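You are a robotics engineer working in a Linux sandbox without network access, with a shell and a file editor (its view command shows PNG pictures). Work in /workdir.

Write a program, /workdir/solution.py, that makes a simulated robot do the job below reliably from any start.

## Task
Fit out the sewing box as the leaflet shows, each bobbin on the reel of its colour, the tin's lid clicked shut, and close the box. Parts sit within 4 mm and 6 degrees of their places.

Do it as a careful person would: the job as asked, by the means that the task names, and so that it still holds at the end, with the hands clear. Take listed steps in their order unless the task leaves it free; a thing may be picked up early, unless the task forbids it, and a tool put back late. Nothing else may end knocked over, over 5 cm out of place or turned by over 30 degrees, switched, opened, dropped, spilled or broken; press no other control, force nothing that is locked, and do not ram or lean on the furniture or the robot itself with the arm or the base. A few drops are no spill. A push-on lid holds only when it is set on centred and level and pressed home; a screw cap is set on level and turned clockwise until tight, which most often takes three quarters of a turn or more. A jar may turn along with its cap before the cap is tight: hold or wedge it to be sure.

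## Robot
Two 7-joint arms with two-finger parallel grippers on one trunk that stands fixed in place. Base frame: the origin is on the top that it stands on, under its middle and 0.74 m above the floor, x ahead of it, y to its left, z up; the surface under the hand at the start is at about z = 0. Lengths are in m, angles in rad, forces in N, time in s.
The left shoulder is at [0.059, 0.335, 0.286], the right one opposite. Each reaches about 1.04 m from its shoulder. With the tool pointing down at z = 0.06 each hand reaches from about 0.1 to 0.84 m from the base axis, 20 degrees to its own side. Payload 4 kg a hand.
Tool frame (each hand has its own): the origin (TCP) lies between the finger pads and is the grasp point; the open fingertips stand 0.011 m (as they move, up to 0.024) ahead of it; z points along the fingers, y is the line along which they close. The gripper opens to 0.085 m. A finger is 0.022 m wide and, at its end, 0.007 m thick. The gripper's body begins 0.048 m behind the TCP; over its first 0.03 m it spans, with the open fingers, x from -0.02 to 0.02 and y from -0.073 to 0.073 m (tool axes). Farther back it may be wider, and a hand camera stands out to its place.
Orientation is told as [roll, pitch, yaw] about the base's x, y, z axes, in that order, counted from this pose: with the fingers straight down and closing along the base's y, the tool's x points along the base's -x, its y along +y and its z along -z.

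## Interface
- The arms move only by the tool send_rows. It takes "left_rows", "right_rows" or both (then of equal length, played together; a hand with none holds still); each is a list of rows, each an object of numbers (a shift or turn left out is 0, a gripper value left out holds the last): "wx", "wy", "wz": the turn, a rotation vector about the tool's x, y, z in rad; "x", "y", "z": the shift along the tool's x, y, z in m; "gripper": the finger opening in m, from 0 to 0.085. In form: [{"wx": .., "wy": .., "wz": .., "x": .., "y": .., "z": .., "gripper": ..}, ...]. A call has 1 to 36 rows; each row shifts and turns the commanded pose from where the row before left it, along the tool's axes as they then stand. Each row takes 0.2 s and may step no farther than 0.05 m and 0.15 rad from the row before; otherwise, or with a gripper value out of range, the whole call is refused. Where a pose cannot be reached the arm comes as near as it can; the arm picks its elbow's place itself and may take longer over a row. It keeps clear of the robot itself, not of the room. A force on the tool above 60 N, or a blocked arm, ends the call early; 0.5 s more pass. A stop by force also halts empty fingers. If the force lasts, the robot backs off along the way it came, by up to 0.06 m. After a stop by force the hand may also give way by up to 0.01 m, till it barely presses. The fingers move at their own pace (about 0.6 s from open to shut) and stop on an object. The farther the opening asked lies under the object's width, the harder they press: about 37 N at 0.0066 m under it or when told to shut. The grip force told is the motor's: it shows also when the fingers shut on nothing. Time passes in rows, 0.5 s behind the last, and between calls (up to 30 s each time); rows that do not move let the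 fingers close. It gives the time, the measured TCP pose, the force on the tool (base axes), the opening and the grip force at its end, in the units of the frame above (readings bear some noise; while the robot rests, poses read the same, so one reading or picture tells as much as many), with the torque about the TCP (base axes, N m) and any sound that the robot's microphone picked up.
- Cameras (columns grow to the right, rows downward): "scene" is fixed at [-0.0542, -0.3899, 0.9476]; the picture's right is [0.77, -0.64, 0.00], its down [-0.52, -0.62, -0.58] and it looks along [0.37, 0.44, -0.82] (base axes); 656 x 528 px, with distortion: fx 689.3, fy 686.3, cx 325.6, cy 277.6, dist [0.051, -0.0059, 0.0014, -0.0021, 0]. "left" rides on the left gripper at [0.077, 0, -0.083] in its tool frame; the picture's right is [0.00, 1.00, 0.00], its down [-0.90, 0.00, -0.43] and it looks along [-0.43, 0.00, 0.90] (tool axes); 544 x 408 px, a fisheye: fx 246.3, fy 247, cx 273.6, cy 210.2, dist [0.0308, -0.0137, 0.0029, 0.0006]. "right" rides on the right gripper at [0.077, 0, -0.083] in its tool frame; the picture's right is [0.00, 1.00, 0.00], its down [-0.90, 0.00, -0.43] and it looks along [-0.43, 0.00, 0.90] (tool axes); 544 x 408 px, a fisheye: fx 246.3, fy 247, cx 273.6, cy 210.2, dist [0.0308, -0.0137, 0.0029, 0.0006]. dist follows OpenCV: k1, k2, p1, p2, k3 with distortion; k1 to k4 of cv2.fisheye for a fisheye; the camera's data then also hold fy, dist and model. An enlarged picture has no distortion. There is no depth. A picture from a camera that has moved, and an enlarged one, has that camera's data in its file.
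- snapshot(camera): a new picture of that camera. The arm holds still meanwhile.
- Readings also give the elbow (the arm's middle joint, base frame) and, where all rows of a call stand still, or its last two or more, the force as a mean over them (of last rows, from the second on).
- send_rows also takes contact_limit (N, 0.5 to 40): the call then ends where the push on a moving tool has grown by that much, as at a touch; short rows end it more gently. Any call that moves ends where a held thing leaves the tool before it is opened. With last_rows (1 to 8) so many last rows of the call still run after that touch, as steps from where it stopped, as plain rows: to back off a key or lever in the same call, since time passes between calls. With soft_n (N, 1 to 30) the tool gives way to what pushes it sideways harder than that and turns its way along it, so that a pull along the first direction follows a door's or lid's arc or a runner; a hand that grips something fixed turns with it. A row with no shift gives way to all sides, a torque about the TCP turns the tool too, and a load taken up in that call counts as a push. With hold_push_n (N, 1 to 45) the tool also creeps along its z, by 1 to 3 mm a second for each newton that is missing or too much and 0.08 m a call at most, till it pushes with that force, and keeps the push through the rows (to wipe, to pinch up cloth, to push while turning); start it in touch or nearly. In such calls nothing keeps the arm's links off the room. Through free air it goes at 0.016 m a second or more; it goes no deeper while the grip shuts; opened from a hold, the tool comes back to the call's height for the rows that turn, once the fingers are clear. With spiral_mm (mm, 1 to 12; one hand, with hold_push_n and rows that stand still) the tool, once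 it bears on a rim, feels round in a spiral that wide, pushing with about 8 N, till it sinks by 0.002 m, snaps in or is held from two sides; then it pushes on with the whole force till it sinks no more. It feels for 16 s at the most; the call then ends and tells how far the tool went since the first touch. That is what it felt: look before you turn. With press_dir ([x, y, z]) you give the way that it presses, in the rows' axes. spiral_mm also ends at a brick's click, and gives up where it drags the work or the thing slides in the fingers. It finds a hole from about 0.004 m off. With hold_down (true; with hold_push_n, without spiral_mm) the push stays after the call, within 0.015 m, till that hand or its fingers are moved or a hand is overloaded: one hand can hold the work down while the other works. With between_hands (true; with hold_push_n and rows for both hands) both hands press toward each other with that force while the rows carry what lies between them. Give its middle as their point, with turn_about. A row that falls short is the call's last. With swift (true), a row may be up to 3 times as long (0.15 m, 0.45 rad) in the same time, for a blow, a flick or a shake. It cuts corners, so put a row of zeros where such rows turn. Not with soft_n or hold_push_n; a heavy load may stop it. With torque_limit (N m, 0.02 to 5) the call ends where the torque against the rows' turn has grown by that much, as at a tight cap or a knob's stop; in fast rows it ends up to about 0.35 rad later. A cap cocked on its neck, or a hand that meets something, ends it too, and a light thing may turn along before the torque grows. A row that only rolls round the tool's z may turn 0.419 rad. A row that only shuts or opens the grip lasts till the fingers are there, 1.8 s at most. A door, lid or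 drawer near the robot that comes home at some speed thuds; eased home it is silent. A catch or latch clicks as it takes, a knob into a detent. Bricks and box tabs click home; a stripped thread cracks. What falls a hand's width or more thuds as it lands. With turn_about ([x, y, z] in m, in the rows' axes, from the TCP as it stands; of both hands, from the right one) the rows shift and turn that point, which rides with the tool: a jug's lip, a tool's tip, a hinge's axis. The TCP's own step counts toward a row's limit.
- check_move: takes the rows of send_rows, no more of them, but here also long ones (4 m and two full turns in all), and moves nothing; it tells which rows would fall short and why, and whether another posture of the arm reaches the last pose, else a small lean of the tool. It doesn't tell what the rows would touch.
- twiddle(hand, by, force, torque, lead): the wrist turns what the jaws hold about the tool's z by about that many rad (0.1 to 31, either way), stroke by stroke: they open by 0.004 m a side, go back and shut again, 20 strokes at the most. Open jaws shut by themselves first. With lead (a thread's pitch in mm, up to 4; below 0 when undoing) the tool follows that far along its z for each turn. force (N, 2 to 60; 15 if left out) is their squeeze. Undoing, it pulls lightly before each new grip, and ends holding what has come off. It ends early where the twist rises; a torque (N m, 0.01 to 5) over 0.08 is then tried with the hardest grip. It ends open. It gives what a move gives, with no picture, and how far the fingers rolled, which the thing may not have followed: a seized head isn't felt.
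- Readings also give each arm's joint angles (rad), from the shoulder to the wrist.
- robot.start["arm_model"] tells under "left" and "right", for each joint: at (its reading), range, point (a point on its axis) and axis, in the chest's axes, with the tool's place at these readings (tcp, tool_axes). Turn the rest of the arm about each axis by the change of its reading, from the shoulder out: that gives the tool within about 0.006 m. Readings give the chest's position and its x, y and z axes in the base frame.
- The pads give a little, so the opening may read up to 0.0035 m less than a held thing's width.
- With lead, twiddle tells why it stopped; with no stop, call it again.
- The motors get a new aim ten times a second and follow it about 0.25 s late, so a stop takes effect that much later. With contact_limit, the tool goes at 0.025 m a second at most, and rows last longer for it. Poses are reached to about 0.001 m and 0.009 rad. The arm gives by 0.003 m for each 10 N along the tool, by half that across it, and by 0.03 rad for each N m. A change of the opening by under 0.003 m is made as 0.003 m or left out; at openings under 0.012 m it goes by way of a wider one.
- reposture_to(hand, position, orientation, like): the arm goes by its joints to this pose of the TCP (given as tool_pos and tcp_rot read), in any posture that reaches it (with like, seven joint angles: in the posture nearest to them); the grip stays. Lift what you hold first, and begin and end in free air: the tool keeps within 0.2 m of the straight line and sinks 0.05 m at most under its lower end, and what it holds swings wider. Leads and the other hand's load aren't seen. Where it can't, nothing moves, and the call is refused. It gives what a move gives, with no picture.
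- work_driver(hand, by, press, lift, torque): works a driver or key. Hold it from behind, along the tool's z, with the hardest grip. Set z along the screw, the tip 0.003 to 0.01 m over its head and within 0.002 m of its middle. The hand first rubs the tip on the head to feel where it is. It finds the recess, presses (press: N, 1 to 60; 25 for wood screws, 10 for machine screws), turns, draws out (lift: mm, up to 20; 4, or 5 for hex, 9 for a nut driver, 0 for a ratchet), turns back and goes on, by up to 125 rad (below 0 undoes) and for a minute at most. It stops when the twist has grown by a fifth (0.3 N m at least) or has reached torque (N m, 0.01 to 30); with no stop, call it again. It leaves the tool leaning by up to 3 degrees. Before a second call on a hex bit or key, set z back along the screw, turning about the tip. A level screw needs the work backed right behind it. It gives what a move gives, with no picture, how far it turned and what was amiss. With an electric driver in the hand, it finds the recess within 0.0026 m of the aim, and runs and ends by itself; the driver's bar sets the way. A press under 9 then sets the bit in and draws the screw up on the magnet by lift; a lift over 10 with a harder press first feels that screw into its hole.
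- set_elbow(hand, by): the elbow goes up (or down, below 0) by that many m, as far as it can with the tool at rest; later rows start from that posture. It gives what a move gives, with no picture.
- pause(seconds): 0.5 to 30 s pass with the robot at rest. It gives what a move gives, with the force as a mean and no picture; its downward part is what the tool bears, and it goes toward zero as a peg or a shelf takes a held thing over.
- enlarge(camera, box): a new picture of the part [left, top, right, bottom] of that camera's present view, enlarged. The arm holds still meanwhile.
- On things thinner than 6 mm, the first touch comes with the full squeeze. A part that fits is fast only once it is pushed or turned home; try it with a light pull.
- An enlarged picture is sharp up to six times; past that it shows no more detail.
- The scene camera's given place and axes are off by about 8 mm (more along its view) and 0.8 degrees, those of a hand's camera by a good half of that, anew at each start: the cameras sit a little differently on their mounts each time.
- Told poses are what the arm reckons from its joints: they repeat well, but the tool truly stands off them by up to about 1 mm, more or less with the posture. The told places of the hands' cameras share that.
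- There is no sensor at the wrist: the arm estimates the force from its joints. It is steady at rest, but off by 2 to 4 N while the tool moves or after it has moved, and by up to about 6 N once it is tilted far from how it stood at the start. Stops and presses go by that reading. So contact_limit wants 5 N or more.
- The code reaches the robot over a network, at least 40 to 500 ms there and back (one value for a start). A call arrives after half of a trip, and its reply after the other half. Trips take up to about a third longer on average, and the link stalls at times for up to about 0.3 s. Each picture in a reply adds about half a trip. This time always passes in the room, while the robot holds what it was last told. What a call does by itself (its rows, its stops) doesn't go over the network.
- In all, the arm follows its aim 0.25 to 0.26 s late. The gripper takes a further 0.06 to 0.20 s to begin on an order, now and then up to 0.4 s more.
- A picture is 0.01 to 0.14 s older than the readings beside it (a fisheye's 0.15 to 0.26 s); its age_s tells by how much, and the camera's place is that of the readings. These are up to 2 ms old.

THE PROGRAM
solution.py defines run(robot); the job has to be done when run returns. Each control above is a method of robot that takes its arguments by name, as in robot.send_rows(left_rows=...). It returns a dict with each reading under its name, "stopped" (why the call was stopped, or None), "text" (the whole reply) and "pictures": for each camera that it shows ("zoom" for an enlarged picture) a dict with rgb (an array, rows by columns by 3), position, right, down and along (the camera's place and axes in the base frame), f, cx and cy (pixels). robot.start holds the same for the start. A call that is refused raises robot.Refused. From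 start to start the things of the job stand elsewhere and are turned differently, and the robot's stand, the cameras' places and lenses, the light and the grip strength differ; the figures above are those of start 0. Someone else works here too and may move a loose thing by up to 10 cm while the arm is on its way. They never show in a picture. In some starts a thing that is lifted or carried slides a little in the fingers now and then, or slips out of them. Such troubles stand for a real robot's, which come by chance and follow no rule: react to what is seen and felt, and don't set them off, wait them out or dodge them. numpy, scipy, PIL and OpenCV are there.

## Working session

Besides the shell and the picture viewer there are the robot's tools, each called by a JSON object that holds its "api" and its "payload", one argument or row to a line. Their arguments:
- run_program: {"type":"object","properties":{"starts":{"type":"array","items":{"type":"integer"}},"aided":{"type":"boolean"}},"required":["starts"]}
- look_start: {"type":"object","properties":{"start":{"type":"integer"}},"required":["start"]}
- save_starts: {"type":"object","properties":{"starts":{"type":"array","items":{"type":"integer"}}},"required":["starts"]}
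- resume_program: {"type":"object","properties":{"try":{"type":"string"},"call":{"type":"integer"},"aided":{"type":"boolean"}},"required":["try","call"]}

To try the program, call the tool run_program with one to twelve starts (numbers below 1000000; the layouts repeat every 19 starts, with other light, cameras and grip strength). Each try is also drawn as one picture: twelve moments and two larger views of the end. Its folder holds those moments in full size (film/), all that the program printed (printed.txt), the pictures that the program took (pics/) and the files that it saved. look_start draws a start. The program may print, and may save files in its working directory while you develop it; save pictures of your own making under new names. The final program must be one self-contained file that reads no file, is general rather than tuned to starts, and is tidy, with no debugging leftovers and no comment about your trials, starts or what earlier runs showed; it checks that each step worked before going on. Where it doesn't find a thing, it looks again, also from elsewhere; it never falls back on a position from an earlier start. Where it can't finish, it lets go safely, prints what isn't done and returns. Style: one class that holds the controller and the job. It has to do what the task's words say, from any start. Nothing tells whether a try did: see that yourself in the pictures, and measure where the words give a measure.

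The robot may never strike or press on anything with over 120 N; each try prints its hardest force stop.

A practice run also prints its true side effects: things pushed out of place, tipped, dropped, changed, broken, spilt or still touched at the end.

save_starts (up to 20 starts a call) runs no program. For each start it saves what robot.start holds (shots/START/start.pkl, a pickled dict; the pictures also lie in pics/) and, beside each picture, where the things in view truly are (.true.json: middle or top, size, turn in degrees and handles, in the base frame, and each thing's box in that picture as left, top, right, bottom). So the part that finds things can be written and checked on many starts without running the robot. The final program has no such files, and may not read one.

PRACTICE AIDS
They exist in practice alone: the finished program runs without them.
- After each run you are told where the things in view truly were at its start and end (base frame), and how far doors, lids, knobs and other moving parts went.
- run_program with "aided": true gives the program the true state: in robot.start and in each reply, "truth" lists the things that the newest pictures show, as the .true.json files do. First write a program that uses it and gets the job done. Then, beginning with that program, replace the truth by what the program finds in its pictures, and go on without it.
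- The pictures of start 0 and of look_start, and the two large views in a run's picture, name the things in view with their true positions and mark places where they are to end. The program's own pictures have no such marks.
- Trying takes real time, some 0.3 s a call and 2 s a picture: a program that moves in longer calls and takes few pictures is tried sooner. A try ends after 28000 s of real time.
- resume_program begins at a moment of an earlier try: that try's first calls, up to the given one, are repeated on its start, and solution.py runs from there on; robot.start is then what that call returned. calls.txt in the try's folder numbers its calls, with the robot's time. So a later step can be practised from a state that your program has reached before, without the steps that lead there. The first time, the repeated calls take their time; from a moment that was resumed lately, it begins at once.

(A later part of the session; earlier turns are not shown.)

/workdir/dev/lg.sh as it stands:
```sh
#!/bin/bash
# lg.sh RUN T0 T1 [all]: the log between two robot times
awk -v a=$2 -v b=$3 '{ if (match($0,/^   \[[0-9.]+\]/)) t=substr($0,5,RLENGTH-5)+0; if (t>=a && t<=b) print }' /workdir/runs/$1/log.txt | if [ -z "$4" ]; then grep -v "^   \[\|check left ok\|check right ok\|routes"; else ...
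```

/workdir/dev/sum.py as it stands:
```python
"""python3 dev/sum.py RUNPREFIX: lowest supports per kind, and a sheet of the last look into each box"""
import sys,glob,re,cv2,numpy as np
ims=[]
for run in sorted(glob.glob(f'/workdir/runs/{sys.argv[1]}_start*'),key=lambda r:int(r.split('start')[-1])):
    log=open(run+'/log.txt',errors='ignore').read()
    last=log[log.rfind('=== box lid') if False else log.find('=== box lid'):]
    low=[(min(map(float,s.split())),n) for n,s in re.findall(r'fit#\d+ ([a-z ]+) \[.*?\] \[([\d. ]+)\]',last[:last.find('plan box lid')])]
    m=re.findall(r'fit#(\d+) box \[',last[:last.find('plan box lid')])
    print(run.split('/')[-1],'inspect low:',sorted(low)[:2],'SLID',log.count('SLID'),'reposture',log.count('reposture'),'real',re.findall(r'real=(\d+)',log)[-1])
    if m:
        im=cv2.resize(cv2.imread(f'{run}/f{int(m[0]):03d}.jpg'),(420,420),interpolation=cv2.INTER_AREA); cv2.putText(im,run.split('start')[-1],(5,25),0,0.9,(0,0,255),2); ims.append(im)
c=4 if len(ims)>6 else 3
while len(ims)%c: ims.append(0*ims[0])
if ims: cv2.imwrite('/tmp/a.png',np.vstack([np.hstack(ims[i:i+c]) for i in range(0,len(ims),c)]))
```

{"api": "run_program", "payload": {
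  "starts": [63,56,28,32,33,34]
}}

```text
start 63: the program ran to its end; ended at 1299 s after 699 calls; force stops 0; side effects: none; picture: runs/026_start63/film.png
truly, at the start (base frame, m): sewing box middle [0.28, 0.181, 0.018], turned -87.0 degrees; long divider middle [0.496, 0.365, 0.026], turned -92.0 degrees; short divider middle [0.462, 0.367, 0.026], turned -92.0 degrees; short divider middle [0.428, 0.368, 0.026], turned -92.0 degrees; peg rail middle [0.335, -0.09, 0.034], turned -88.0 degrees; cotton reel middle [0.095, 0.189, 0.022], turned 40.0 degrees; full bobbin middle [0.459, -0.177, 0.006], turned -178.0 degrees; cotton reel middle [0.438, 0.223, 0.022], turned -173.0 degrees; full bobbin middle [0.45, -0.004, 0.006], turned 50.0 degrees; cotton reel middle [0.072, -0.193, 0.022], turned -162.0 degrees; full bobbin middle [0.059, 0.062, 0.006], turned -13.0 degrees; cotton reel middle [0.527, -0.179, 0.022], turned -96.0 degrees; full bobbin middle [0.186, -0.19, 0.006], turned -124.0 degrees; cotton reel middle [0.262, -0.058, 0.022], turned -46.0 degrees; full bobbin middle [0.399, -0.054, 0.006], turned 147.0 degrees; felt pincushion middle [0.459, 0.145, 0.018], turned -141.0 degrees
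truly, at the end (base frame, m): sewing box middle [0.281, 0.182, 0.018], turned -87.0 degrees; long divider middle [0.289, 0.182, 0.028], turned -87.0 degrees; short divider middle [0.252, 0.14, 0.028], turned 3.0 degrees; short divider middle [0.248, 0.219, 0.028], turned 3.0 degrees; peg rail middle [0.33, 0.184, 0.042], turned -87.0 degrees; cotton reel middle [0.326, 0.275, 0.038], turned -32.0 degrees; full bobbin middle [0.325, 0.274, 0.066], turned -175.0 degrees; cotton reel middle [0.328, 0.229, 0.038], turned -68.0 degrees; full bobbin middle [0.327, 0.229, 0.066], turned 53.0 degrees; cotton reel middle [0.331, 0.139, 0.038], turned -33.0 degrees; full bobbin middle [0.332, 0.139, 0.066], turned -118.0 degrees; cotton reel middle [0.335, 0.094, 0.038], turned -27.0 degrees; full bobbin middle [0.335, 0.094, 0.066], turned 150.0 degrees; felt pincushion middle [0.24, 0.261, 0.026], turned -153.0 degrees; steel thimble middle [0.225, 0.178, 0.019], turned 1.0 degrees; needle case middle [0.262, 0.18, 0.037], turned 72.0 degrees
At 518 s: the yellow reel isn't between the fingers
The job is done.

start 56: the program ran to its end; ended at 1154 s after 684 calls; force stops 0; side effects: none; picture: runs/026_start56/film.png
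truly, at the start (base frame, m): sewing box middle [0.271, 0.202, 0.018], turned -89.0 degrees; long divider middle [0.442, 0.455, 0.026], turned -88.0 degrees; short divider middle [0.408, 0.454, 0.026], turned -88.0 degrees; short divider middle [0.374, 0.453, 0.026], turned -88.0 degrees; peg rail middle [0.352, -0.069, 0.034], turned -92.0 degrees; cotton reel middle [0.431, 0.059, 0.022], turned -123.0 degrees; full bobbin middle [0.413, -0.224, 0.006], turned 1.0 degrees; cotton reel middle [0.203, -0.162, 0.022], turned -55.0 degrees; full bobbin middle [0.03, -0.089, 0.006], turned -162.0 degrees; cotton reel middle [0.251, -0.002, 0.022], turned -49.0 degrees; full bobbin middle [0.207, -0.067, 0.006], turned 28.0 degrees; cotton reel middle [0.161, -0.032, 0.022], turned 5.0 degrees; full bobbin middle [0.611, -0.13, 0.006], turned -180.0 degrees; cotton reel middle [0.278, -0.233, 0.022], turned 52.0 degrees; full bobbin middle [0.077, 0.071, 0.006], turned -56.0 degrees; felt pincushion middle [0.447, 0.231, 0.018], turned -31.0 degrees
truly, at the end (base frame, m): sewing box middle [0.271, 0.202, 0.018], turned -89.0 degrees; long divider middle [0.278, 0.201, 0.028], turned -89.0 degrees; short divider middle [0.24, 0.161, 0.028], turned 1.0 degrees; short divider middle [0.239, 0.241, 0.028], turned 1.0 degrees; peg rail middle [0.319, 0.203, 0.042], turned -89.0 degrees; cotton reel middle [0.318, 0.292, 0.038], turned -108.0 degrees; full bobbin middle [0.318, 0.293, 0.066], turned 107.0 degrees; cotton reel middle [0.318, 0.248, 0.038], turned -82.0 degrees; full bobbin middle [0.319, 0.248, 0.066], turned -112.0 degrees; cotton reel middle [0.319, 0.202, 0.038], turned -19.0 degrees; full bobbin middle [0.319, 0.203, 0.066], turned 29.0 degrees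; cotton reel middle [0.32, 0.157, 0.038], turned 21.0 degrees; full bobbin middle [0.319, 0.158, 0.066], turned -143.0 degrees; cotton reel middle [0.32, 0.113, 0.038], turned 37.0 degrees; full bobbin middle [0.32, 0.113, 0.066], turned -36.0 degrees; felt pincushion middle [0.234, 0.282, 0.026], turned -75.0 degrees
At 756 s: the purple bobbin has slipped out of the fingers
The job is done.

start 28: the program ran to its end; ended at 1237 s after 663 calls; force stops 0; side effects: none; picture: runs/026_start28/film.png
truly, at the start (base frame, m): sewing box middle [0.285, 0.185, 0.018], turned -90.0 degrees; long divider middle [0.493, 0.427, 0.026], turned -101.0 degrees; short divider middle [0.46, 0.434, 0.026], turned -101.0 degrees; short divider middle [0.426, 0.44, 0.026], turned -101.0 degrees; peg rail middle [0.318, -0.099, 0.034], turned -86.0 degrees; cotton reel middle [0.46, 0.036, 0.022], turned -25.0 degrees; full bobbin middle [0.216, -0.214, 0.006], turned -70.0 degrees; cotton reel middle [0.125, 0.174, 0.022], turned -173.0 degrees; full bobbin middle [0.141, 0.017, 0.006], turned 54.0 degrees; cotton reel middle [0.174, -0.052, 0.022], turned 29.0 degrees; full bobbin middle [0.465, 0.1, 0.006], turned -53.0 degrees; cotton reel middle [0.444, 0.198, 0.022], turned -126.0 degrees; full bobbin middle [0.151, 0.115, 0.006], turned 95.0 degrees; cotton reel middle [0.417, -0.06, 0.022], turned 84.0 degrees; full bobbin middle [0.022, -0.171, 0.006], turned -83.0 degrees; felt pincushion middle [0.539, -0.094, 0.018], turned 22.0 degrees
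truly, at the end (base frame, m): sewing box middle [0.287, 0.185, 0.018], turned -90.0 degrees; long divider middle [0.294, 0.184, 0.028], turned -90.0 degrees; short divider middle [0.256, 0.144, 0.028], turned 0.0 degrees; short divider middle [0.256, 0.225, 0.028], turned 0.0 degrees; peg rail middle [0.338, 0.186, 0.042], turned -89.0 degrees; cotton reel middle [0.337, 0.276, 0.038], turned -23.0 degrees; full bobbin middle [0.336, 0.276, 0.066], turned -67.0 degrees; cotton reel middle [0.337, 0.231, 0.038], turned 53.0 degrees; full bobbin middle [0.337, 0.231, 0.066], turned 81.0 degrees; cotton reel middle [0.338, 0.185, 0.038], turned 15.0 degrees; full bobbin middle [0.337, 0.186, 0.066], turned -52.0 degrees; cotton reel middle [0.338, 0.14, 0.038], turned -65.0 degrees; full bobbin middle [0.338, 0.141, 0.066], turned 112.0 degrees; cotton reel middle [0.338, 0.095, 0.038], turned 85.0 degrees; full bobbin middle [0.338, 0.096, 0.066], turned -85.0 degrees; felt pincushion middle [0.251, 0.266, 0.026], turned 53.0 degrees
At 1027 s: the tin lid has slipped out of the fingers
The job is done.

start 32: the program ran to its end; ended at 1335 s after 746 calls; force stops 0; side effects: none; picture: runs/026_start32/film.png
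truly, at the start (base frame, m): sewing box middle [0.289, 0.184, 0.018], turned -79.0 degrees; long divider middle [0.496, 0.463, 0.026], turned -88.0 degrees; short divider middle [0.462, 0.462, 0.026], turned -88.0 degrees; short divider middle [0.428, 0.461, 0.026], turned -88.0 degrees; peg rail middle [0.35, -0.122, 0.034], turned -93.0 degrees; cotton reel middle [0.067, -0.109, 0.022], turned 166.0 degrees; full bobbin middle [0.134, 0.157, 0.006], turned 130.0 degrees; cotton reel middle [0.199, -0.009, 0.022], turned 58.0 degrees; full bobbin middle [0.287, -0.092, 0.006], turned 87.0 degrees; cotton reel middle [0.129, 0.091, 0.022], turned 86.0 degrees; full bobbin middle [0.131, 0.043, 0.006], turned -157.0 degrees; cotton reel middle [0.177, -0.113, 0.022], turned -56.0 degrees; full bobbin middle [0.246, -0.147, 0.006], turned -111.0 degrees; cotton reel middle [0.173, -0.191, 0.022], turned -86.0 degrees; full bobbin middle [0.288, -0.235, 0.006], turned -95.0 degrees; felt pincushion middle [0.45, 0.096, 0.018], turned -14.0 degrees
truly, at the end (base frame, m): sewing box middle [0.289, 0.184, 0.018], turned -79.0 degrees; long divider middle [0.297, 0.185, 0.028], turned -79.0 degrees; short divider middle [0.266, 0.138, 0.028], turned 11.0 degrees; short divider middle [0.251, 0.217, 0.028], turned 11.0 degrees; peg rail middle [0.336, 0.193, 0.042], turned -79.0 degrees; full bobbin middle [0.319, 0.281, 0.066], turned 141.0 degrees; cotton reel middle [0.328, 0.238, 0.038], turned 99.0 degrees; full bobbin middle [0.328, 0.237, 0.066], turned 91.0 degrees; cotton reel middle [0.335, 0.194, 0.038], turned 37.0 degrees; full bobbin middle [0.336, 0.193, 0.066], turned -154.0 degrees; cotton reel middle [0.345, 0.148, 0.038], turned 15.0 degrees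; full bobbin middle [0.345, 0.148, 0.066], turned -101.0 degrees; cotton reel middle [0.352, 0.105, 0.038], turned -60.0 degrees; full bobbin middle [0.353, 0.105, 0.066], turned -78.0 degrees; felt pincushion middle [0.237, 0.256, 0.026], turned -19.0 degrees; steel thimble middle [0.233, 0.173, 0.019], turned -69.0 degrees
At 358 s: the right short divider has slipped out of the fingers
At 645 s: the green reel doesn't sit in its place
At 902 s: the green bobbin has slipped out of the fingers
The job is done.

start 33: the program ran to its end; ended at 1239 s after 682 calls; force stops 0; side effects: none; picture: runs/026_start33/film.png
truly, at the start (base frame, m): sewing box middle [0.3, 0.189, 0.018], turned -94.0 degrees; long divider middle [0.473, 0.438, 0.026], turned -75.0 degrees; short divider middle [0.44, 0.43, 0.026], turned -75.0 degrees; short divider middle [0.407, 0.421, 0.026], turned -75.0 degrees; peg rail middle [0.348, -0.103, 0.034], turned -92.0 degrees; cotton reel middle [0.023, -0.129, 0.022], turned 128.0 degrees; full bobbin middle [0.16, 0.263, 0.006], turned 141.0 degrees; cotton reel middle [0.14, -0.066, 0.022], turned 68.0 degrees; full bobbin middle [0.433, -0.039, 0.006], turned 157.0 degrees; cotton reel middle [0.529, -0.106, 0.022], turned 92.0 degrees; full bobbin middle [0.145, 0.075, 0.006], turned 25.0 degrees; cotton reel middle [0.118, 0.003, 0.022], turned 95.0 degrees; full bobbin middle [0.217, -0.069, 0.006], turned -137.0 degrees; cotton reel middle [0.489, 0.045, 0.022], turned -3.0 degrees; full bobbin middle [0.33, -0.254, 0.006], turned 3.0 degrees; felt pincushion middle [0.464, 0.235, 0.018], turned 116.0 degrees
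truly, at the end (base frame, m): sewing box middle [0.301, 0.189, 0.018], turned -94.0 degrees; long divider middle [0.308, 0.188, 0.028], turned -94.0 degrees; short divider middle [0.267, 0.152, 0.028], turned -5.0 degrees; short divider middle [0.273, 0.232, 0.028], turned -5.0 degrees; peg rail middle [0.348, 0.186, 0.042], turned -95.0 degrees; full bobbin middle [0.356, 0.276, 0.066], turned 121.0 degrees; full bobbin middle [0.352, 0.231, 0.066], turned 167.0 degrees; cotton reel middle [0.348, 0.186, 0.038], turned 102.0 degrees; full bobbin middle [0.345, 0.141, 0.066], turned -137.0 degrees; cotton reel middle [0.341, 0.096, 0.038], turned -8.0 degrees; felt pincushion middle [0.27, 0.274, 0.026], turned 67.0 degrees; steel thimble middle [0.244, 0.194, 0.019], turned -84.0 degrees; needle case middle [0.281, 0.191, 0.037], turned 71.0 degrees; button tin middle [0.259, 0.111, 0.022], turned -38.0 degrees; box lid middle [0.301, 0.19, 0.074], turned 86.0 degrees; tin lid middle [0.259, 0.111, 0.037], turned -33.0 degrees
At 924 s: the right arm fell short of its goal
The job is done.

start 34: the program ran to its end; ended at 1147 s after 642 calls; force stops 0; side effects: none; picture: runs/026_start34/film.png
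truly, at the start (base frame, m): sewing box middle [0.281, 0.224, 0.018], turned -91.0 degrees; long divider middle [0.485, 0.481, 0.026], turned -80.0 degrees; short divider middle [0.451, 0.475, 0.026], turned -80.0 degrees; short divider middle [0.418, 0.469, 0.026], turned -80.0 degrees; peg rail middle [0.287, -0.055, 0.034], turned -99.0 degrees; cotton reel middle [0.15, 0.036, 0.022], turned -46.0 degrees; full bobbin middle [0.077, 0.169, 0.006], turned -161.0 degrees; cotton reel middle [0.12, 0.217, 0.022], turned -18.0 degrees; full bobbin middle [0.165, -0.238, 0.006], turned 6.0 degrees; cotton reel middle [0.253, -0.229, 0.022], turned 38.0 degrees; full bobbin middle [0.47, -0.104, 0.006], turned 97.0 degrees; cotton reel middle [0.405, -0.213, 0.022], turned 138.0 degrees; full bobbin middle [0.12, -0.133, 0.006], turned -134.0 degrees; cotton reel middle [0.195, -0.15, 0.022], turned -40.0 degrees; full bobbin middle [0.496, 0.225, 0.006], turned -131.0 degrees; felt pincushion middle [0.434, 0.157, 0.018], turned 17.0 degrees
truly, at the end (base frame, m): sewing box middle [0.281, 0.224, 0.018], turned -91.0 degrees; long divider middle [0.288, 0.224, 0.028], turned -91.0 degrees; short divider middle [0.249, 0.184, 0.028], turned -1.0 degrees; short divider middle [0.25, 0.264, 0.028], turned -1.0 degrees; peg rail middle [0.328, 0.223, 0.042], turned -91.0 degrees; cotton reel middle [0.331, 0.312, 0.038], turned -17.0 degrees; cotton reel middle [0.329, 0.268, 0.038], turned 40.0 degrees; full bobbin middle [0.33, 0.268, 0.066], turned 5.0 degrees; cotton reel middle [0.329, 0.223, 0.038], turned 51.0 degrees; full bobbin middle [0.328, 0.223, 0.066], turned 96.0 degrees; cotton reel middle [0.327, 0.179, 0.038], turned 152.0 degrees; cotton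 reel middle [0.327, 0.132, 0.038], turned -27.0 degrees; full bobbin middle [0.327, 0.133, 0.066], turned -86.0 degrees; felt pincushion middle [0.245, 0.304, 0.026], turned 47.0 degrees; steel thimble middle [0.224, 0.225, 0.019], turned 171.0 degrees; needle case middle [0.261, 0.224, 0.037], turned -142.0 degrees
The job is done.
```

```bash
cd /workdir; python3 dev/sum.py 026; for r in runs/026_*; do echo $r; grep -E 'centre|TROUBLE|SLID' $r/log.txt | cut -c1-150; done
```

```text
026_start28 inspect low: [(0.39, 'tin lid'), (0.44, 'pincushion')] SLID 2 reposture 6 real 1419
026_start32 inspect low: [(0.29, 'red reel'), (0.37, 'yellow bobbin')] SLID 0 reposture 9 real 1539
026_start33 inspect low: [(0.38, 'pincushion'), (0.38, 'tin lid')] SLID 3 reposture 6 real 1439
026_start34 inspect low: [(0.44, 'pincushion'), (0.44, 'pincushion')] SLID 1 reposture 6 real 1332
026_start56 inspect low: [(0.46, 'tin lid'), (0.47, 'pincushion')] SLID 1 reposture 9 real 1355
026_start63 inspect low: [(0.31, 'purple bobbin'), (0.36, 'blue bobbin')] SLID 2 reposture 6 real 1513
runs/026_start28
  SLID
  SLID
  TROUBLE the tin lid has slipped out of the fingers 
  centre pincushion [[1.7, -0.4], [0.2, -0.8]]
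  centre button tin [[0.5, 0.1], [0.1, 0.2]]
runs/026_start32
  TROUBLE the right short divider has slipped out of the fingers 
  TROUBLE the green reel doesn't sit in its place 
  TROUBLE the green bobbin has slipped out of the fingers 
  centre pincushion [[0.1, 0.4], [0.7, 0.3]]
  centre button tin [[-1.1, -0.1], [-1.2, -0.4]]
runs/026_start33
  SLID
  SLID
  TROUBLE the right arm fell short of its goal 
  SLID
  centre pincushion [[0.0, 0.6], [-0.7, 1.8]]
  centre button tin [[2.3, 3.9], [2.0, 3.8]]
  centre button tin [[0.8, -0.5], [0.3, -1.7]]
runs/026_start34
  SLID
  centre pincushion [[0.2, -2.3], [-0.1, -0.3]]
  centre button tin [[-2.7, -2.2], [-2.2, -3.0]]
  centre button tin [[1.0, -0.8], [1.2, -1.4]]
runs/026_start56
  SLID
  TROUBLE the purple bobbin has slipped out of the fingers 
  centre pincushion [[1.3, -0.2], [0.8, 0.8]]
  centre button tin [[-1.6, -0.7], [-0.7, -1.2]]
runs/026_start63
  TROUBLE the yellow reel isn't between the fingers 
  SLID
  centre pincushion [[0.8, 0.9], [1.1, 1.3]]
  centre button tin [[0.9, 0.8], [0.3, -0.9]]
  SLID
```

View /tmp/a.png

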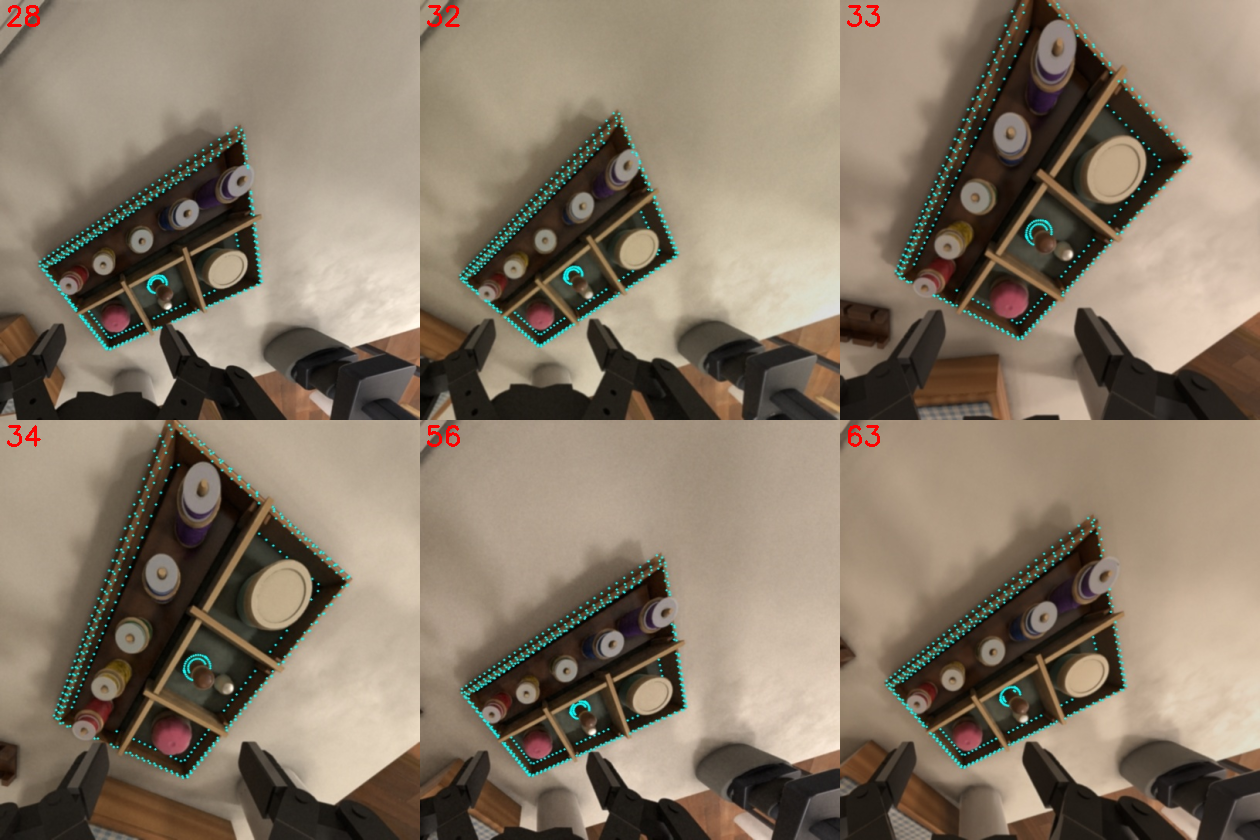

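```bash
cd /workdir; bash dev/lg.sh 026_start33 895 945 all | cut -c1-190; echo; bash dev/lg.sh 026_start32 615 690 | cut -c1-190
```

```text
   [895.9] r 13  [ 0.28    0.191   0.1528  0.      0.003  -0.079 ] F [-0.1, -0.4, -0.1] w 0.0177 J [ 0.8  0.9 -0.8  0.7]  
  fit#93 needle case [ 1.   0.1 -1.1 -3.6 -0.8  0. ] [0.32] at [278.9 191.7 105.4] -94.26
  grip 0.32 0.58 [-0.3  0.6  4.8] [ 0.01 -0.07  0.  ]
  SLID
  fit#94 box [0.7 0.8 0.1 0.  0.  2.1] [0.84] at [301.1 190.6   0. ] -94.44
   [899.3] r 7  [ 0.2839  0.1919  0.0692 -0.009   0.072  -0.08  ] F [-0.1, 0.0, -0.5] w 0.0177 J [ 0.7  1.  -0.8  0.7]  
   [901.5] r 7 {'contac': 9} [ 0.2833  0.1916  0.0613 -0.012   0.073  -0.08  ] F [-2.1, -0.4, 0.4] w 0.0177 J [ 0.7  1.  -0.8  0.7]  
  lower 10 [-1.1  0.4 -0.1 -3.4  2.6  2.6]
   [904.8] r 13  [ 0.2835  0.1914  0.0612 -0.009   0.077  -0.078 ] F [-3.0, -0.2, -0.6] w 0.0177 J [ 0.7  1.  -0.8  0.7]  
   [907.4] r 8 {'contac': 9} [ 0.2831  0.1915  0.057  -0.009   0.077  -0.078 ] F [-0.9, 0.2, 0.7] w 0.0177 J [ 0.7  1.  -0.8  0.7] STOP row 8 (right hand): touch 
  lower 0 [-1.3  0.3  5.1 -0.4  6.6  4.6]
   [911.1] r 15  [ 0.2832  0.1916  0.0569 -0.009   0.077  -0.077 ] F [-1.6, -1.2, 4.2] w 0.0177 J [ 0.7  1.  -0.8  0.7]  
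   [912.6] r 4 {'contac': 9} [ 0.2831  0.1919  0.0568 -0.01    0.077  -0.077 ] F [-2.7, -3.7, 11.2] w 0.0177 J [ 0.8  1.  -0.8  0.7]  
  lower 0 [-1.3  0.7  4.9 -1.4  6.6  5.6]
   [917.3] r 20  [ 0.2828  0.1921  0.0569 -0.009   0.068  -0.08  ] F [-4.5, -4.0, 14.6] w 0.0177 J [ 0.8  1.  -0.8  0.7]  
   [919.1] r 5 {'contac': 9} [ 0.2828  0.1922  0.0569 -0.01    0.07   -0.078 ] F [-7.3, -6.3, 21.1] w 0.0177 J [ 0.8  1.  -0.8  0.7]  
  lower 0 [-1.6  1.   5.  -1.4 -0.4  4.6]
  fit#95 needle case [ 0.4 -0.3 -1.   0.6 -0.6  0. ] [0.55] at [279.2 192.7  14.3] -94.17
  grip 0.55 0.6 [-0.4 -0.3  1. ] [-0.001 -0.001  0.   ]
  rise 5.0 [-1.7  0.7]
   [922.0] r 2  [ 0.2829  0.1917  0.057  -0.01    0.07   -0.078 ] F [0.6, 0.0, 0.1] w 0.0264 J [ 0.8  1.  -0.8  0.7]  
   [924.1] r 7  [ 0.2922  0.1911  0.1244 -0.009   0.07   -0.087 ] F [1.6, -1.6, -0.2] w 0.0264 J [ 0.7  1.  -0.8  0.6]  
  TROUBLE the right arm fell short of its goal 
   [925.4] r 2  [ 0.2921  0.1911  0.1242 -0.011   0.07   -0.087 ] F [1.6, -1.5, -0.4] w 0.0345 J [ 0.7  1.  -0.8  0.6]  
   [927.5] r 7  [ 0.2976  0.1909  0.2042 -0.009   0.07   -0.087 ] F [0.4, -0.9, -0.4] w 0.0345 J [ 0.7  0.9 -0.9  0.6]  
   [929.5] r 6  [ 0.2968  0.1907  0.3805 -0.009   0.07   -0.087 ] F [0.0, 0.3, -1.0] w 0.0345 J [ 0.9  0.8 -0.8  0.5]  
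   [932.8] r reposture  [ 0.4197 -0.2807  0.3798  0.002   0.     -0.803 ] F [0.1, -0.7, -0.2] w 0.0345 J [-0.   0.1 -0.2  0. ]  
=== needle case t=932.8 real=1091
  plan needle case right [ 0.279  0.193  0.061  0.001  0.    -3.214] [ 0.281  0.192  0.056  0.     0.    -3.219] 0.77
   [938.6] r 20  [ 0.2772  0.1932  0.1415  0.002  -0.001  -3.2132] F [0.3, -1.1, -0.5] w 0.0296 J [ 1.3  0.8  0.2 -0.2]  
  fit#96 needle case [ 0.9 -2.1  0.   0.   0.   0. ] [0.57] at [280.4 190.9  13.3] -94.17
   [940.4] r 3  [ 0.2808  0.1911  0.1167  0.002  -0.003  -3.2112] F [-0.6, 1.2, -0.5] w 0.0296 J [ 1.3  0.8  0.2 -0.2]  
   [943.7] r 13 {'contac': 7} [ 0.2803  0.1909  0.0608  0.002  -0.003  -3.2112] F [1.5, -0.7, 0.0] w 0.0296 J [ 1.3  0.9  0.2 -0.2]  

  fit#47 green reel [ 0.6 -0.4  0.   0.   0.   0. ] [0.38] at [129.6  90.3   0. ] -30.0
  fit#48 green reel [-0.3  0.5  1.5 -2.8 16.1  0. ] [0.4] at [336.  191.5 103.3] -78.93
  grip 0.4 0.74 [-1.2  0.9 -0.1] [-0.007 -0.     0.   ]
  fit#49 box [-0.1  0.2  0.4  0.   0.  -0.7] [0.81] at [288.3 183.5  -0.5] -78.92
  lower 60 [-0.6  0.7  0.2 -2.   0.   2.1]
  lower 0 [-0.9  0.5  1.9 -2.  -2.   2.1]
  fit#50 green reel [-0.6  0.1  2.   0.9  4.   0. ] [0.45] at [334.5 193.8  14.1] -78.82
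  grip 0.45 0.75 [-0.6  1.1 -0.2] [-0.006 -0.001  0.   ]
  rise 1.9 [-0.7  0.8]
  fit#51 green reel [-0.9  0.5  0.   0.   0.   0. ] [0.42] at [334.6 193.3  14.2] -78.94
  placed [-0.8  0.7  0. ]
  TROUBLE the green reel doesn't sit in its place 
=== green reel t=663.8 real=841
  survey6 8 views
  guess green reel 0.36 [334. 194.  41.] 0.03
```

```bash
cd /workdir; cp -r parts bak/parts_1720; cat parts/0_head.py parts/1_shapes.py
```

```text
"""Fits out the sewing box as its leaflet shows and closes it.

The hand cameras are calibrated on the box, every part is found by fitting its
known outline to pictures, and each is carried to its place and checked there.
Tables are in millimetres; all else is in metres and radians.
"""
from copy import copy
from itertools import combinations, islice, product
from types import SimpleNamespace as Record

import cv2
import numpy as np
from numpy.linalg import inv, norm
from scipy import ndimage
from scipy.spatial import ConvexHull, cKDTree
from scipy.spatial.transform import Rotation

MM = 0.001
SIDE = {"left": 1, "right": -1}
OTHER = {"left": "right", "right": "left"}
DOWN = np.diag([-1.0, 1.0, -1.0, 1.0])
ROW = ("x", "y", "z", "wx", "wy", "wz")
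UP = np.array([0, 0, 1.0, 0, 0, 0])
STILL = {"x": 0.0}
ROUGH = np.array([0.0008] * 3 + [0.006] * 3)  # how closely an arm meets its aim
SLIDING = (0.002, 0.002, 0, 0, 0, 0.02)  # how far a thing that stands on something may be off its known pose
STANDING = (0.002, 0.002, 0.001, 0, 0, 0.01)  # the same for the box, which also shows how high the hand truly is
LOOSE = (0.002, 0.002, 0.002, 0.03, 0.03, 0.03)  # the same for a thing that may lean
UPRIGHT = 0.12  # a thing that leans less counts as standing
ROUNDS = 14  # how many steps a part may take to get to its place
HIGH = 0.35
HOVER = 0.08  # how far a hand stands back from a thing to look at it
LIFT = 0.09
SPARE, RELEASE = 0.012, 0.008  # how much wider than a thing the fingers open to take it and to leave it
PARK = {"left": (0.35, 0.52, HIGH, 0, 0, 1.2), "right": (0.30, -0.55, HIGH, 0, 0, -1.3)}
READY = {"left": (0.42, 0.28, 0.38, 0, 0, 0.8), "right": (0.42, -0.28, 0.38, 0, 0, -0.8)}
STATIONS = {  # x, y and yaw of the tool, from where the hand's camera overlooks the table
    "left": ((0.45, 0.50, 0.8), (0.33, 0.56, 2.2), (0.28, 0.25, 3.3), (0.42, 0.35, 1.57), (0.45, 0.22, 0.1),
             (0.25, 0.10, 0.0)),
    "right": ((0.48, -0.20, -0.1), (0.48, 0.10, 0.0), (0.40, 0.15, -1.57), (0.27, 0.08, -3.0), (0.25, -0.22, -3.3),
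              (0.48, -0.10, -1.7), (0.25, -0.08, 0.0))}


def frame(x=0.0, y=0.0, z=0.0, roll=0.0, pitch=0.0, yaw=0.0):
    """The rigid motion with this shift and these turns about x, y and z."""
    motion = np.eye(4)
    (cr, cp, cy), (sr, sp, sy) = np.cos([roll, pitch, yaw]), np.sin([roll, pitch, yaw])
    motion[:3] = [[cy * cp, cy * sp * sr - sy * cr, cy * sp * cr + sy * sr, x],
                  [sy * cp, sy * sp * sr + cy * cr, sy * sp * cr - cy * sr, y],
                  [-sp, cp * sr, cp * cr, z]]
    return motion


def moved(motion, points):
    return points @ motion[:3, :3].T + motion[:3, 3]


def heading(motion):
    return np.arctan2(motion[1, 0], motion[0, 0])


def tool_at(pose):
    """The tool's frame for a pose of a hand."""
    return frame(*pose) @ DOWN


def pose_of(tool, near):
    """The pose of a hand that has this tool frame, with the yaw that is nearest to near."""
    roll, pitch, yaw = Rotation.from_matrix((tool @ DOWN)[:3, :3]).as_euler("xyz")
    return np.array([*tool[:3, 3], roll, pitch, near + (yaw - near + np.pi) % (2 * np.pi) - np.pi])


def backed(pose, length):
    """The pose after drawing back along the fingers."""
    return pose - length * np.r_[tool_at(pose)[:3, 2], 0, 0, 0]


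def steps(way, length, angle):
    """The poses of a way, filled in so that no step is longer or turns more than this."""
    poses = [np.array(way[0], float)]
    for goal in way[1:]:
        change = goal - poses[-1]
        count = int(max(norm(change[:3]) / length, abs(change[3:]).sum() / angle)) + 1
        poses += list(np.linspace(poses[-1], goal, count + 1)[1:])
    return poses


def arm(hand, tool):
    """The wrist's bearing and distance from the shoulder, and its bend when the elbow is up."""
    x, y, z = tool[:3, 3] - 0.3095 * tool[:3, 2] - [0.06, SIDE[hand] * 0.33, 0.286]
    bearing, span = np.arctan2(y, x), norm([x, y, z])
    dip = np.arccos(np.clip((span ** 2 + 0.3143 ** 2 - 0.4208 ** 2) / (2 * 0.3143 * span), -1, 1)) - np.arcsin(z / span)
    return bearing, span, np.arccos(frame(pitch=dip, yaw=bearing)[:3, 0] @ tool[:3, 2])


def middle_yaw(hand, tool):
    """The yaw at which the arm's last joint stands in the middle of its range."""
    return arm(hand, tool)[0] + SIDE[hand] * np.pi


def strain(hand, pose):
    """How near a pose is to the arm's limits: 0 where it is easy, over 1 where it is out of reach."""
    bearing, span, bend = arm(hand, tool_at(pose))
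    mast = np.array([-0.07, -SIDE[hand] * 0.33])
    along = np.array([np.cos(bearing), np.sin(bearing)])
    apart = norm(mast - along * np.clip(mast @ along, 0, span))
    return max(0, (0.32 - span) / 0.068, (span - 0.64) / 0.08, (bend - 1.7) / 0.3, (0.17 - apart) / 0.07,
               (abs(pose[5] - bearing - SIDE[hand] * np.pi) - 2.2) / 0.8)


def line(start, end, step=5.0):
    """Points along a straight edge, each followed by its direction."""
    start, end = np.array(start, float), np.array(end, float)
    length = norm(end - start)
    count = max(2, round(length / step))
    along = (np.arange(count)[:, None] + 0.5) / count
    return np.hstack([(start + along * (end - start)) * MM, np.tile((end - start) / length, (count, 1))])


def loop(corners, step=5.0):
    return np.vstack([line(a, b, step) for a, b in zip(corners, corners[1:] + corners[:1])])


def rectangle(half_x, half_y, z, step=5.0):
    return loop([(-half_x, -half_y, z), (half_x, -half_y, z), (half_x, half_y, z), (-half_x, half_y, z)], step)


def circle(radius, z, x=0.0, y=0.0):
    turn = np.linspace(0, 2 * np.pi, int(16 + 1.5 * radius), endpoint=False)
    cos, sin = np.cos(turn), np.sin(turn)
    return np.stack([(x + radius * cos) * MM, (y + radius * sin) * MM, z * MM + 0 * turn, -sin, cos, 0 * turn], 1)


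def block(x0, x1, y0, y1, z0, z1):
    """A solid: middle, half sizes, and a radius that rounds it to an upright cylinder."""
    return [(x0 + x1) / 2, (y0 + y1) / 2, (z0 + z1) / 2, abs(x1 - x0) / 2, abs(y1 - y0) / 2, abs(z1 - z0) / 2, 1e4]


def drum(radius, z0, z1, x=0.0, y=0.0):
    return [x, y, (z0 + z1) / 2, radius, radius, (z1 - z0) / 2, radius]


def walls(half_x, half_y, thickness, z0, z1):
    """Four blocks around an open rectangle."""
    out_x, out_y = half_x + thickness, half_y + thickness
    return [solid for s in (-1, 1) for solid in (block(s * half_x, s * out_x, -out_y, out_y, z0, z1),
                                                 block(-out_x, out_x, s * half_y, s * out_y, z0, z1))]


def shape(solids, edges=(), flanks=(), dome=None):
    """The outlines of upright cones' flanks (x, y, r0, z0, r1, z1) and of a dome (r, z0, z1) depend on the eye."""
    solids = np.array(solids, float) * MM
    points = surface(solids)
    middle = (points.min(0) + points.max(0)) / 2
    return Record(solids=solids, surface=points, hull=points[ConvexHull(points).vertices], middle=middle,
                  radius=norm(points - middle, axis=1).max(), edges=np.vstack([np.zeros((0, 6)), *edges]),
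                  flanks=flanks, dome=dome, aspects=None)


def turned(profile, rings, dome=None):
    """A round shape from its profile (radius, height) and the circles that show on it."""
    steps = [(a, b) for a, b in zip(profile, profile[1:]) if b[1] > a[1]]
    return shape([drum(min(a[0], b[0]), a[1], b[1]) for a, b in steps], [circle(*ring) for ring in rings],
                 [(0, 0, *a, *b) for a, b in steps if not dome or a[1] < dome[1]], dome)


def meeting(solids, starts, ways):
    """After what share of its way each ray first meets a solid; infinite where it meets none."""
    start, way = starts[..., None, :] - solids[:, :3], ways[..., None, :] + 1e-9
    half = solids[:, 3:6] - [0.15 * MM, 0.15 * MM, 0.02 * MM]
    a, b = (-half - start) / way, (half - start) / way
    speed = (way[..., :2] ** 2).sum(-1)
    middle = -(start[..., :2] * way[..., :2]).sum(-1) / speed
    chord = middle ** 2 - ((start[..., :2] ** 2).sum(-1) - (solids[:, 6] - 0.15 * MM) ** 2) / speed
    chord = np.sqrt(np.maximum(chord, 0))
    enter = np.maximum(np.maximum(np.minimum(a, b).max(-1), middle - chord), 0)
    leave = np.minimum(np.maximum(a, b).min(-1), middle + chord)
    return np.where(leave > enter + 1e-4, enter, np.inf).min(-1)


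def hidden(solids, points, eye):
    """Which points the solids hide from the eye."""
    return meeting(solids, points, eye - points) < 1


def distance(solids, points):
    """How far each point is from the nearest solid; below zero inside."""
    offset = points[:, None] - solids[:, :3]
    beyond = np.abs(offset) - solids[:, 3:6]
    flat = np.maximum(norm(np.maximum(beyond[..., :2], 0), axis=2) + np.minimum(beyond[..., :2].max(2), 0),
                      norm(offset[..., :2], axis=2) - solids[:, 6])
    up = beyond[..., 2]
    return (np.hypot(np.maximum(flat, 0), np.maximum(up, 0)) + np.minimum(np.maximum(flat, up), 0)).min(1)


def outline(form, eye):
    """The shape's edges together with the outlines of its round faces as seen from the eye."""
    edges = [form.edges]
    for x, y, r0, z0, r1, z1 in form.flanks:
        ex, ey, ez = eye / MM - [x, y, 0]
        lean = (r0 + (r1 - r0) / (z1 - z0) * (ez - z0)) / np.hypot(ex, ey)
        for side in (-1, 1) if abs(lean) < 0.9 and z1 - z0 > 2 else ():
            turn = np.arctan2(ey, ex) + side * np.arccos(lean)
            cos, sin = np.cos(turn), np.sin(turn)
            edges.append(line((x + r0 * cos, y + r0 * sin, z0), (x + r1 * cos, y + r1 * sin, z1), 3.0))
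    if form.dome:
        radius, z0, z1 = form.dome
        scale = np.array([1, 1, (z1 - z0) / radius])
        sight = (eye - [0, 0, z0 * MM]) / scale
        ring = circle(radius, radius ** 2 * MM / norm(sight)).reshape(-1, 2, 3)
        ring = (ring @ np.vstack([np.linalg.svd(sight[None])[2][1:], sight / norm(sight)]) * scale).reshape(-1, 6)
        edges.append(ring[ring[:, 2] > -0.1 * MM * radius] + z0 * MM * UP)
    return np.vstack(edges)


def surface(solids):
    """Points that cover the solids' tops and sides."""
    points = []
    for x, y, z, half_x, half_y, half_z, radius in solids:
        u, v = (a.ravel() for a in np.meshgrid(*(np.linspace(-h, h, int(h / 0.003) + 2) for h in (half_x, half_y))))
        scale = np.minimum(1, radius / (np.hypot(u, v) + 1e-9))
        rim = (abs(u) == half_x) | (abs(v) == half_y)
        for depth in np.linspace(0, 2 * half_z, int(half_z / 0.007) + 2):
            points.append(np.stack([x + u * scale, y + v * scale, z + half_z - depth + 0 * u], 1)[rim | (depth == 0)])
    return np.vstack(points)


def spiral(count):
    """Evenly spread shares from 0 to 1, each with a bearing as a complex number."""
    return (np.arange(count) + 0.5) / count, np.exp(2.39996j * np.arange(count))


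def aspects(form):
    """How a shape looks from many directions: points on its edges and on its faces, and how large it shows."""
    if form.aspects is None:
        share, bearing = spiral(200)
        flat = bearing * np.sqrt(1 - (2 * share - 1) ** 2)
        sights, edges, faces, areas = np.stack([flat.real, flat.imag, 2 * share - 1], 1), [], [], []
        share, bearing = spiral(1500)
        flat = form.radius * np.sqrt(share) * bearing
        for sight in sights:
            eye = form.middle + max(0.25, 3 * form.radius) * sight
            seen = outline(form, eye)
            seen = seen[~hidden(form.solids, seen[:, :3], eye)]
            edges.append(seen[np.linspace(0, len(seen) - 1, 48).astype(int)])
            ways = form.middle - eye + np.stack([flat.real, flat.imag], 1) @ np.linalg.svd(sight[None])[2][1:]
            reach = meeting(form.solids, eye, ways)
            hits = eye + ways[reach < np.inf] * reach[reach < np.inf, None]
            faces.append(hits[np.linspace(0, len(hits) - 1, 32).astype(int)])
            areas.append(len(hits))
        edges = np.float32(edges)
        form.aspects = Record(sights=np.float32(sights), points=np.hstack([edges[..., :3], np.float32(faces)]),
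                              along=edges[..., 3:], areas=areas / np.mean(areas))
    return form.aspects


def lean(pose):
    """The angle between a thing's axis and the vertical."""
    return np.arccos(np.clip(pose[2, 2], -1, 1))


def lowest(solids, place):
    """The height of the solids' lowest corner."""
    return (moved(place, solids[:, :3])[:, 2] - solids[:, 3:6] @ abs(place[2, :3])).min()


def grounded(form, pose):
    """The pose moved up or down till the shape touches the table."""
    return frame(z=-moved(pose, form.hull)[:, 2].min()) @ pose


def gripper(opening):
    """The solids of fingers, body, wrist and camera in the tool's frame; the camera comes last."""
    half, tip = opening / 2 / MM, fingertip(opening) / MM
    fingers = [solid for s in (-1, 1) for solid in (
        block(-11, 11, s * half, s * (half + 7.5), tip - 37.5, tip),
        block(-11, 11, s * half, s * (half + 15), tip - 37.5, tip - 24),
        block(-19, 19, s * 0.8 * half, s * (half + 30), -48, tip - 34),
        block(-19, 19, s * 20, s * max(half + 30, 56), -48, -30))]
    return MM * np.array(fingers + [block(-20, 20, -73, 73, -80, -48), drum(46, -360, -78),
                                    block(40, 80, -47, 47, -180, -130), block(40, 104, -16, 16, -122, -74)])


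def fingertip(opening):
    """How far the fingertips stand ahead of the tool's point."""
    return np.sqrt(0.0575 ** 2 - (opening / 2 - 0.005) ** 2) - 0.0332


PEGS = (90, 45, 0, -45, -90)
GUIDES = ([block(8 + s * 2.9, 8 + s * 8, t * 114.2, t * 120, 8, 32) for s in (-1, 1) for t in (-1, 1)]
          + [block(-80, -74.2, t * 40 + s * 2.9, t * 40 + s * 8, 8, 32) for s in (-1, 1) for t in (-1, 1)])
BOX = shape(
    [block(-88, 88, -128, 128, 0, 8.3), *walls(80, 120, 11, 1.7, 22), *walls(80, 120, 5.2, 8, 32),
     *walls(80, 120, 2.2, 8, 36), *GUIDES, drum(13.5, 8, 18, -20), drum(6, 8, 20, -56)],
    [rectangle(*size, 8) for size in ((91, 131, 1.7), (91, 131, 22), (85.2, 125.2, 22), (85.2, 125.2, 32),
                                      (82.2, 122.2, 36), (80, 120, 36), (80, 120, 8.3))]
    + [circle(13.5, 20, -20), circle(9.3, 18, -20), circle(3.4, 23, -56)],
    [(-20, 0, 13.5, 8.3, 13.5, 20), (-56, 0, 6, 8.3, 6, 19)])
LID = shape(
    [block(-91, 91, -131, 131, 0, 63), block(-78, 78, -119, 119, 63, 67), block(-8, 8, -50, 50, 87, 100.5)],
    [rectangle(91, 131, 0), rectangle(91, 131, 63), rectangle(78, 119, 67), rectangle(8, 50.5, 100.5, 3)]
    + [line((x, y, 0), (x, y, 63)) for x in (-91, 91) for y in (-131, 131)])
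LONG_DIVIDER = shape(
    [block(-2.5, 2.5, -119.5, 119.5, 0, 20), block(-2.5, 2.5, -37, 37, 0, 40),
     block(-2.5, 2.5, 43, 119.5, 0, 40), block(-2.5, 2.5, -119.5, -43, 0, 40)],
    [loop([(x, y, z) for y, z in ((-119.5, 0), (-119.5, 40), (-43, 40), (-43, 20), (-37, 20), (-37, 40), (37, 40),
                                  (37, 20), (43, 20), (43, 40), (119.5, 40), (119.5, 0))], 4) for x in (-2.5, 2.5)]
    + [line((-2, y, z), (2, y, z), 1) for y, z in product((-119.5, -43, -37, 37, 43, 119.5), (40,))])
SHORT_DIVIDER = shape(
    [block(-2.5, 2.5, -49, 49, 21, 40), block(-2.5, 2.5, -49, 35.3, 0, 40), block(-2.5, 2.5, 41.1, 49, 0, 40)],
    [loop([(x, y, z) for y, z in ((-49, 0), (-49, 40), (49, 40), (49, 0), (41.1, 0), (41.1, 21), (35.3, 21),
                                  (35.3, 0))], 3) for x in (-2.5, 2.5)]
    + [line((-2, y, z), (2, y, z), 1) for y, z in product((-49, 49), (0, 40))])
LONG_NOTCHES, SHORT_NOTCH = (
    shape(divider.solids / MM, [line((x, y, z), (x, y, z + 20), 1) for x, y in product((-2.5, 2.5), sides)])
    for divider, sides, z in ((LONG_DIVIDER, (-43, -37, 37, 43), 20), (SHORT_DIVIDER, (35.3, 41.1), 0)))
RACK = shape([block(-17, 17, -33, 33, -6, 16)])
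RAIL = shape(
    [block(-28, 28, -118.5, 118.5, 0, 6.4), *(drum(2.75, 6, 67.5, 0, y) for y in PEGS)],
    [rectangle(28, 118.5, 0), rectangle(28, 118.5, 6.4)],
    [(0, y, *flank) for y in PEGS for flank in ((2.75, 6.4, 2.75, 63.5), (2.75, 63.5, 1.5, 67.7))])
REEL = turned([(12.9, 0), (12.9, 3.1), (12.1, 3.1), (12.1, 40.7), (12.9, 40.7), (12.9, 43.8)],
              [(12.1, 3.1), (12.9, 40.7), *product((12.9, 10.7, 5.45), (0, 43.8))])
BOBBIN = turned([(10, 0), (10, 1.4), (9.4, 1.4), (9.4, 10.2), (10, 10.2), (10, 11.3)],
                [(10, 0.3), (9.4, 1.4), (10, 11.3), (3.15, 11.3), (3.15, 0)])
NEEDLE_CASE = turned([(8.9, 0), (8.9, 51.5), (6, 55.3), (2, 57.3)], [(8.9, 0), (8.9, 37), (8.9, 41)], (8.9, 51.5, 57.5))
THIMBLE = turned([(9.6, 0), (9.6, 2), (8.9, 4), (7.9, 17.5), (5, 21.4)], [(9.6, 0), (7.6, 0), (5.4, 21.4)], (8, 17.5, 22.5))
CUSHION = turned([(22.5, 0), (23.2, 17), (22.5, 20), (22.2, 25), (18, 32), (11, 35.5), (3, 37)],
                 [(22.5, 0), (22.5, 19.7)], (22.5, 25, 37.5))
TIN = turned([(23.5, 0), (23.5, 21), (21.5, 21), (21.5, 27)], [(23.5, 0), (23.5, 21), (21.5, 27), (20.3, 27)])
TIN_LID = turned([(25.1, 0), (25.1, 10.5), (23.2, 13.2)], [(25.1, 0), (22.5, 0), (23.2, 13.2), (19.1, 13.2)])
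SHEET = shape([block(0, 2, -210, 210, 0, 300)],
              [loop([(0, -210, 5), (0, 210, 5), (0, 210, 302), (0, -210, 302)], 10)])
TRUNK = shape([drum(52, 0, 55), block(-50, 50, -38, 38, 50, 85), block(-110, 75, -27, 27, 85, 104),
               block(-80, 15, -16, 16, 100, 900), drum(47, 0, 700, 60, 330), drum(47, 0, 700, 60, -330)])

# Colours against the bare table: log ratios of brightness, red to green and green to blue.
THREADS = {  # the thread, a reel's label, a bobbin's flange
    "red": ((-1.2, 0.9, -0.03), (-0.7, 0.76, 0.1), (0.05, 0.01, -0.09)),
    "yellow": ((-0.85, 0.18, 1.0), (-0.25, 0.15, 0.72), (0.05, -0.015, -0.015)),
    "green": ((-1.3, -0.49, 0.36), (-0.7, -0.33, 0.36), (0.05, -0.08, -0.065)),
    "blue": ((-1.3, -0.21, -0.5), (-0.55, -0.13, -0.45), (0.05, -0.06, -0.11)),
    "purple": ((-1.05, 0.31, -0.62), (-0.5, 0.27, -0.4), (0.05, -0.04, -0.125))}
TABLE, FELT, GINGHAM, STEEL = (-0.1, 0.005, 0.01), (-0.15, -0.1, 0.01), (-0.22, -0.05, -0.09), (-0.25, 0.04, 0.055)
OAK, WALNUT, BEECH = (-0.68, 0.27, 0.28), (-0.75, 0.26, 0.19), (-0.4, 0.16, 0.22)
PINK, TEAL, CREAM = (-0.32, 0.63, -0.28), (-0.85, -0.52, -0.04), (0, 0.035, 0.09)
```

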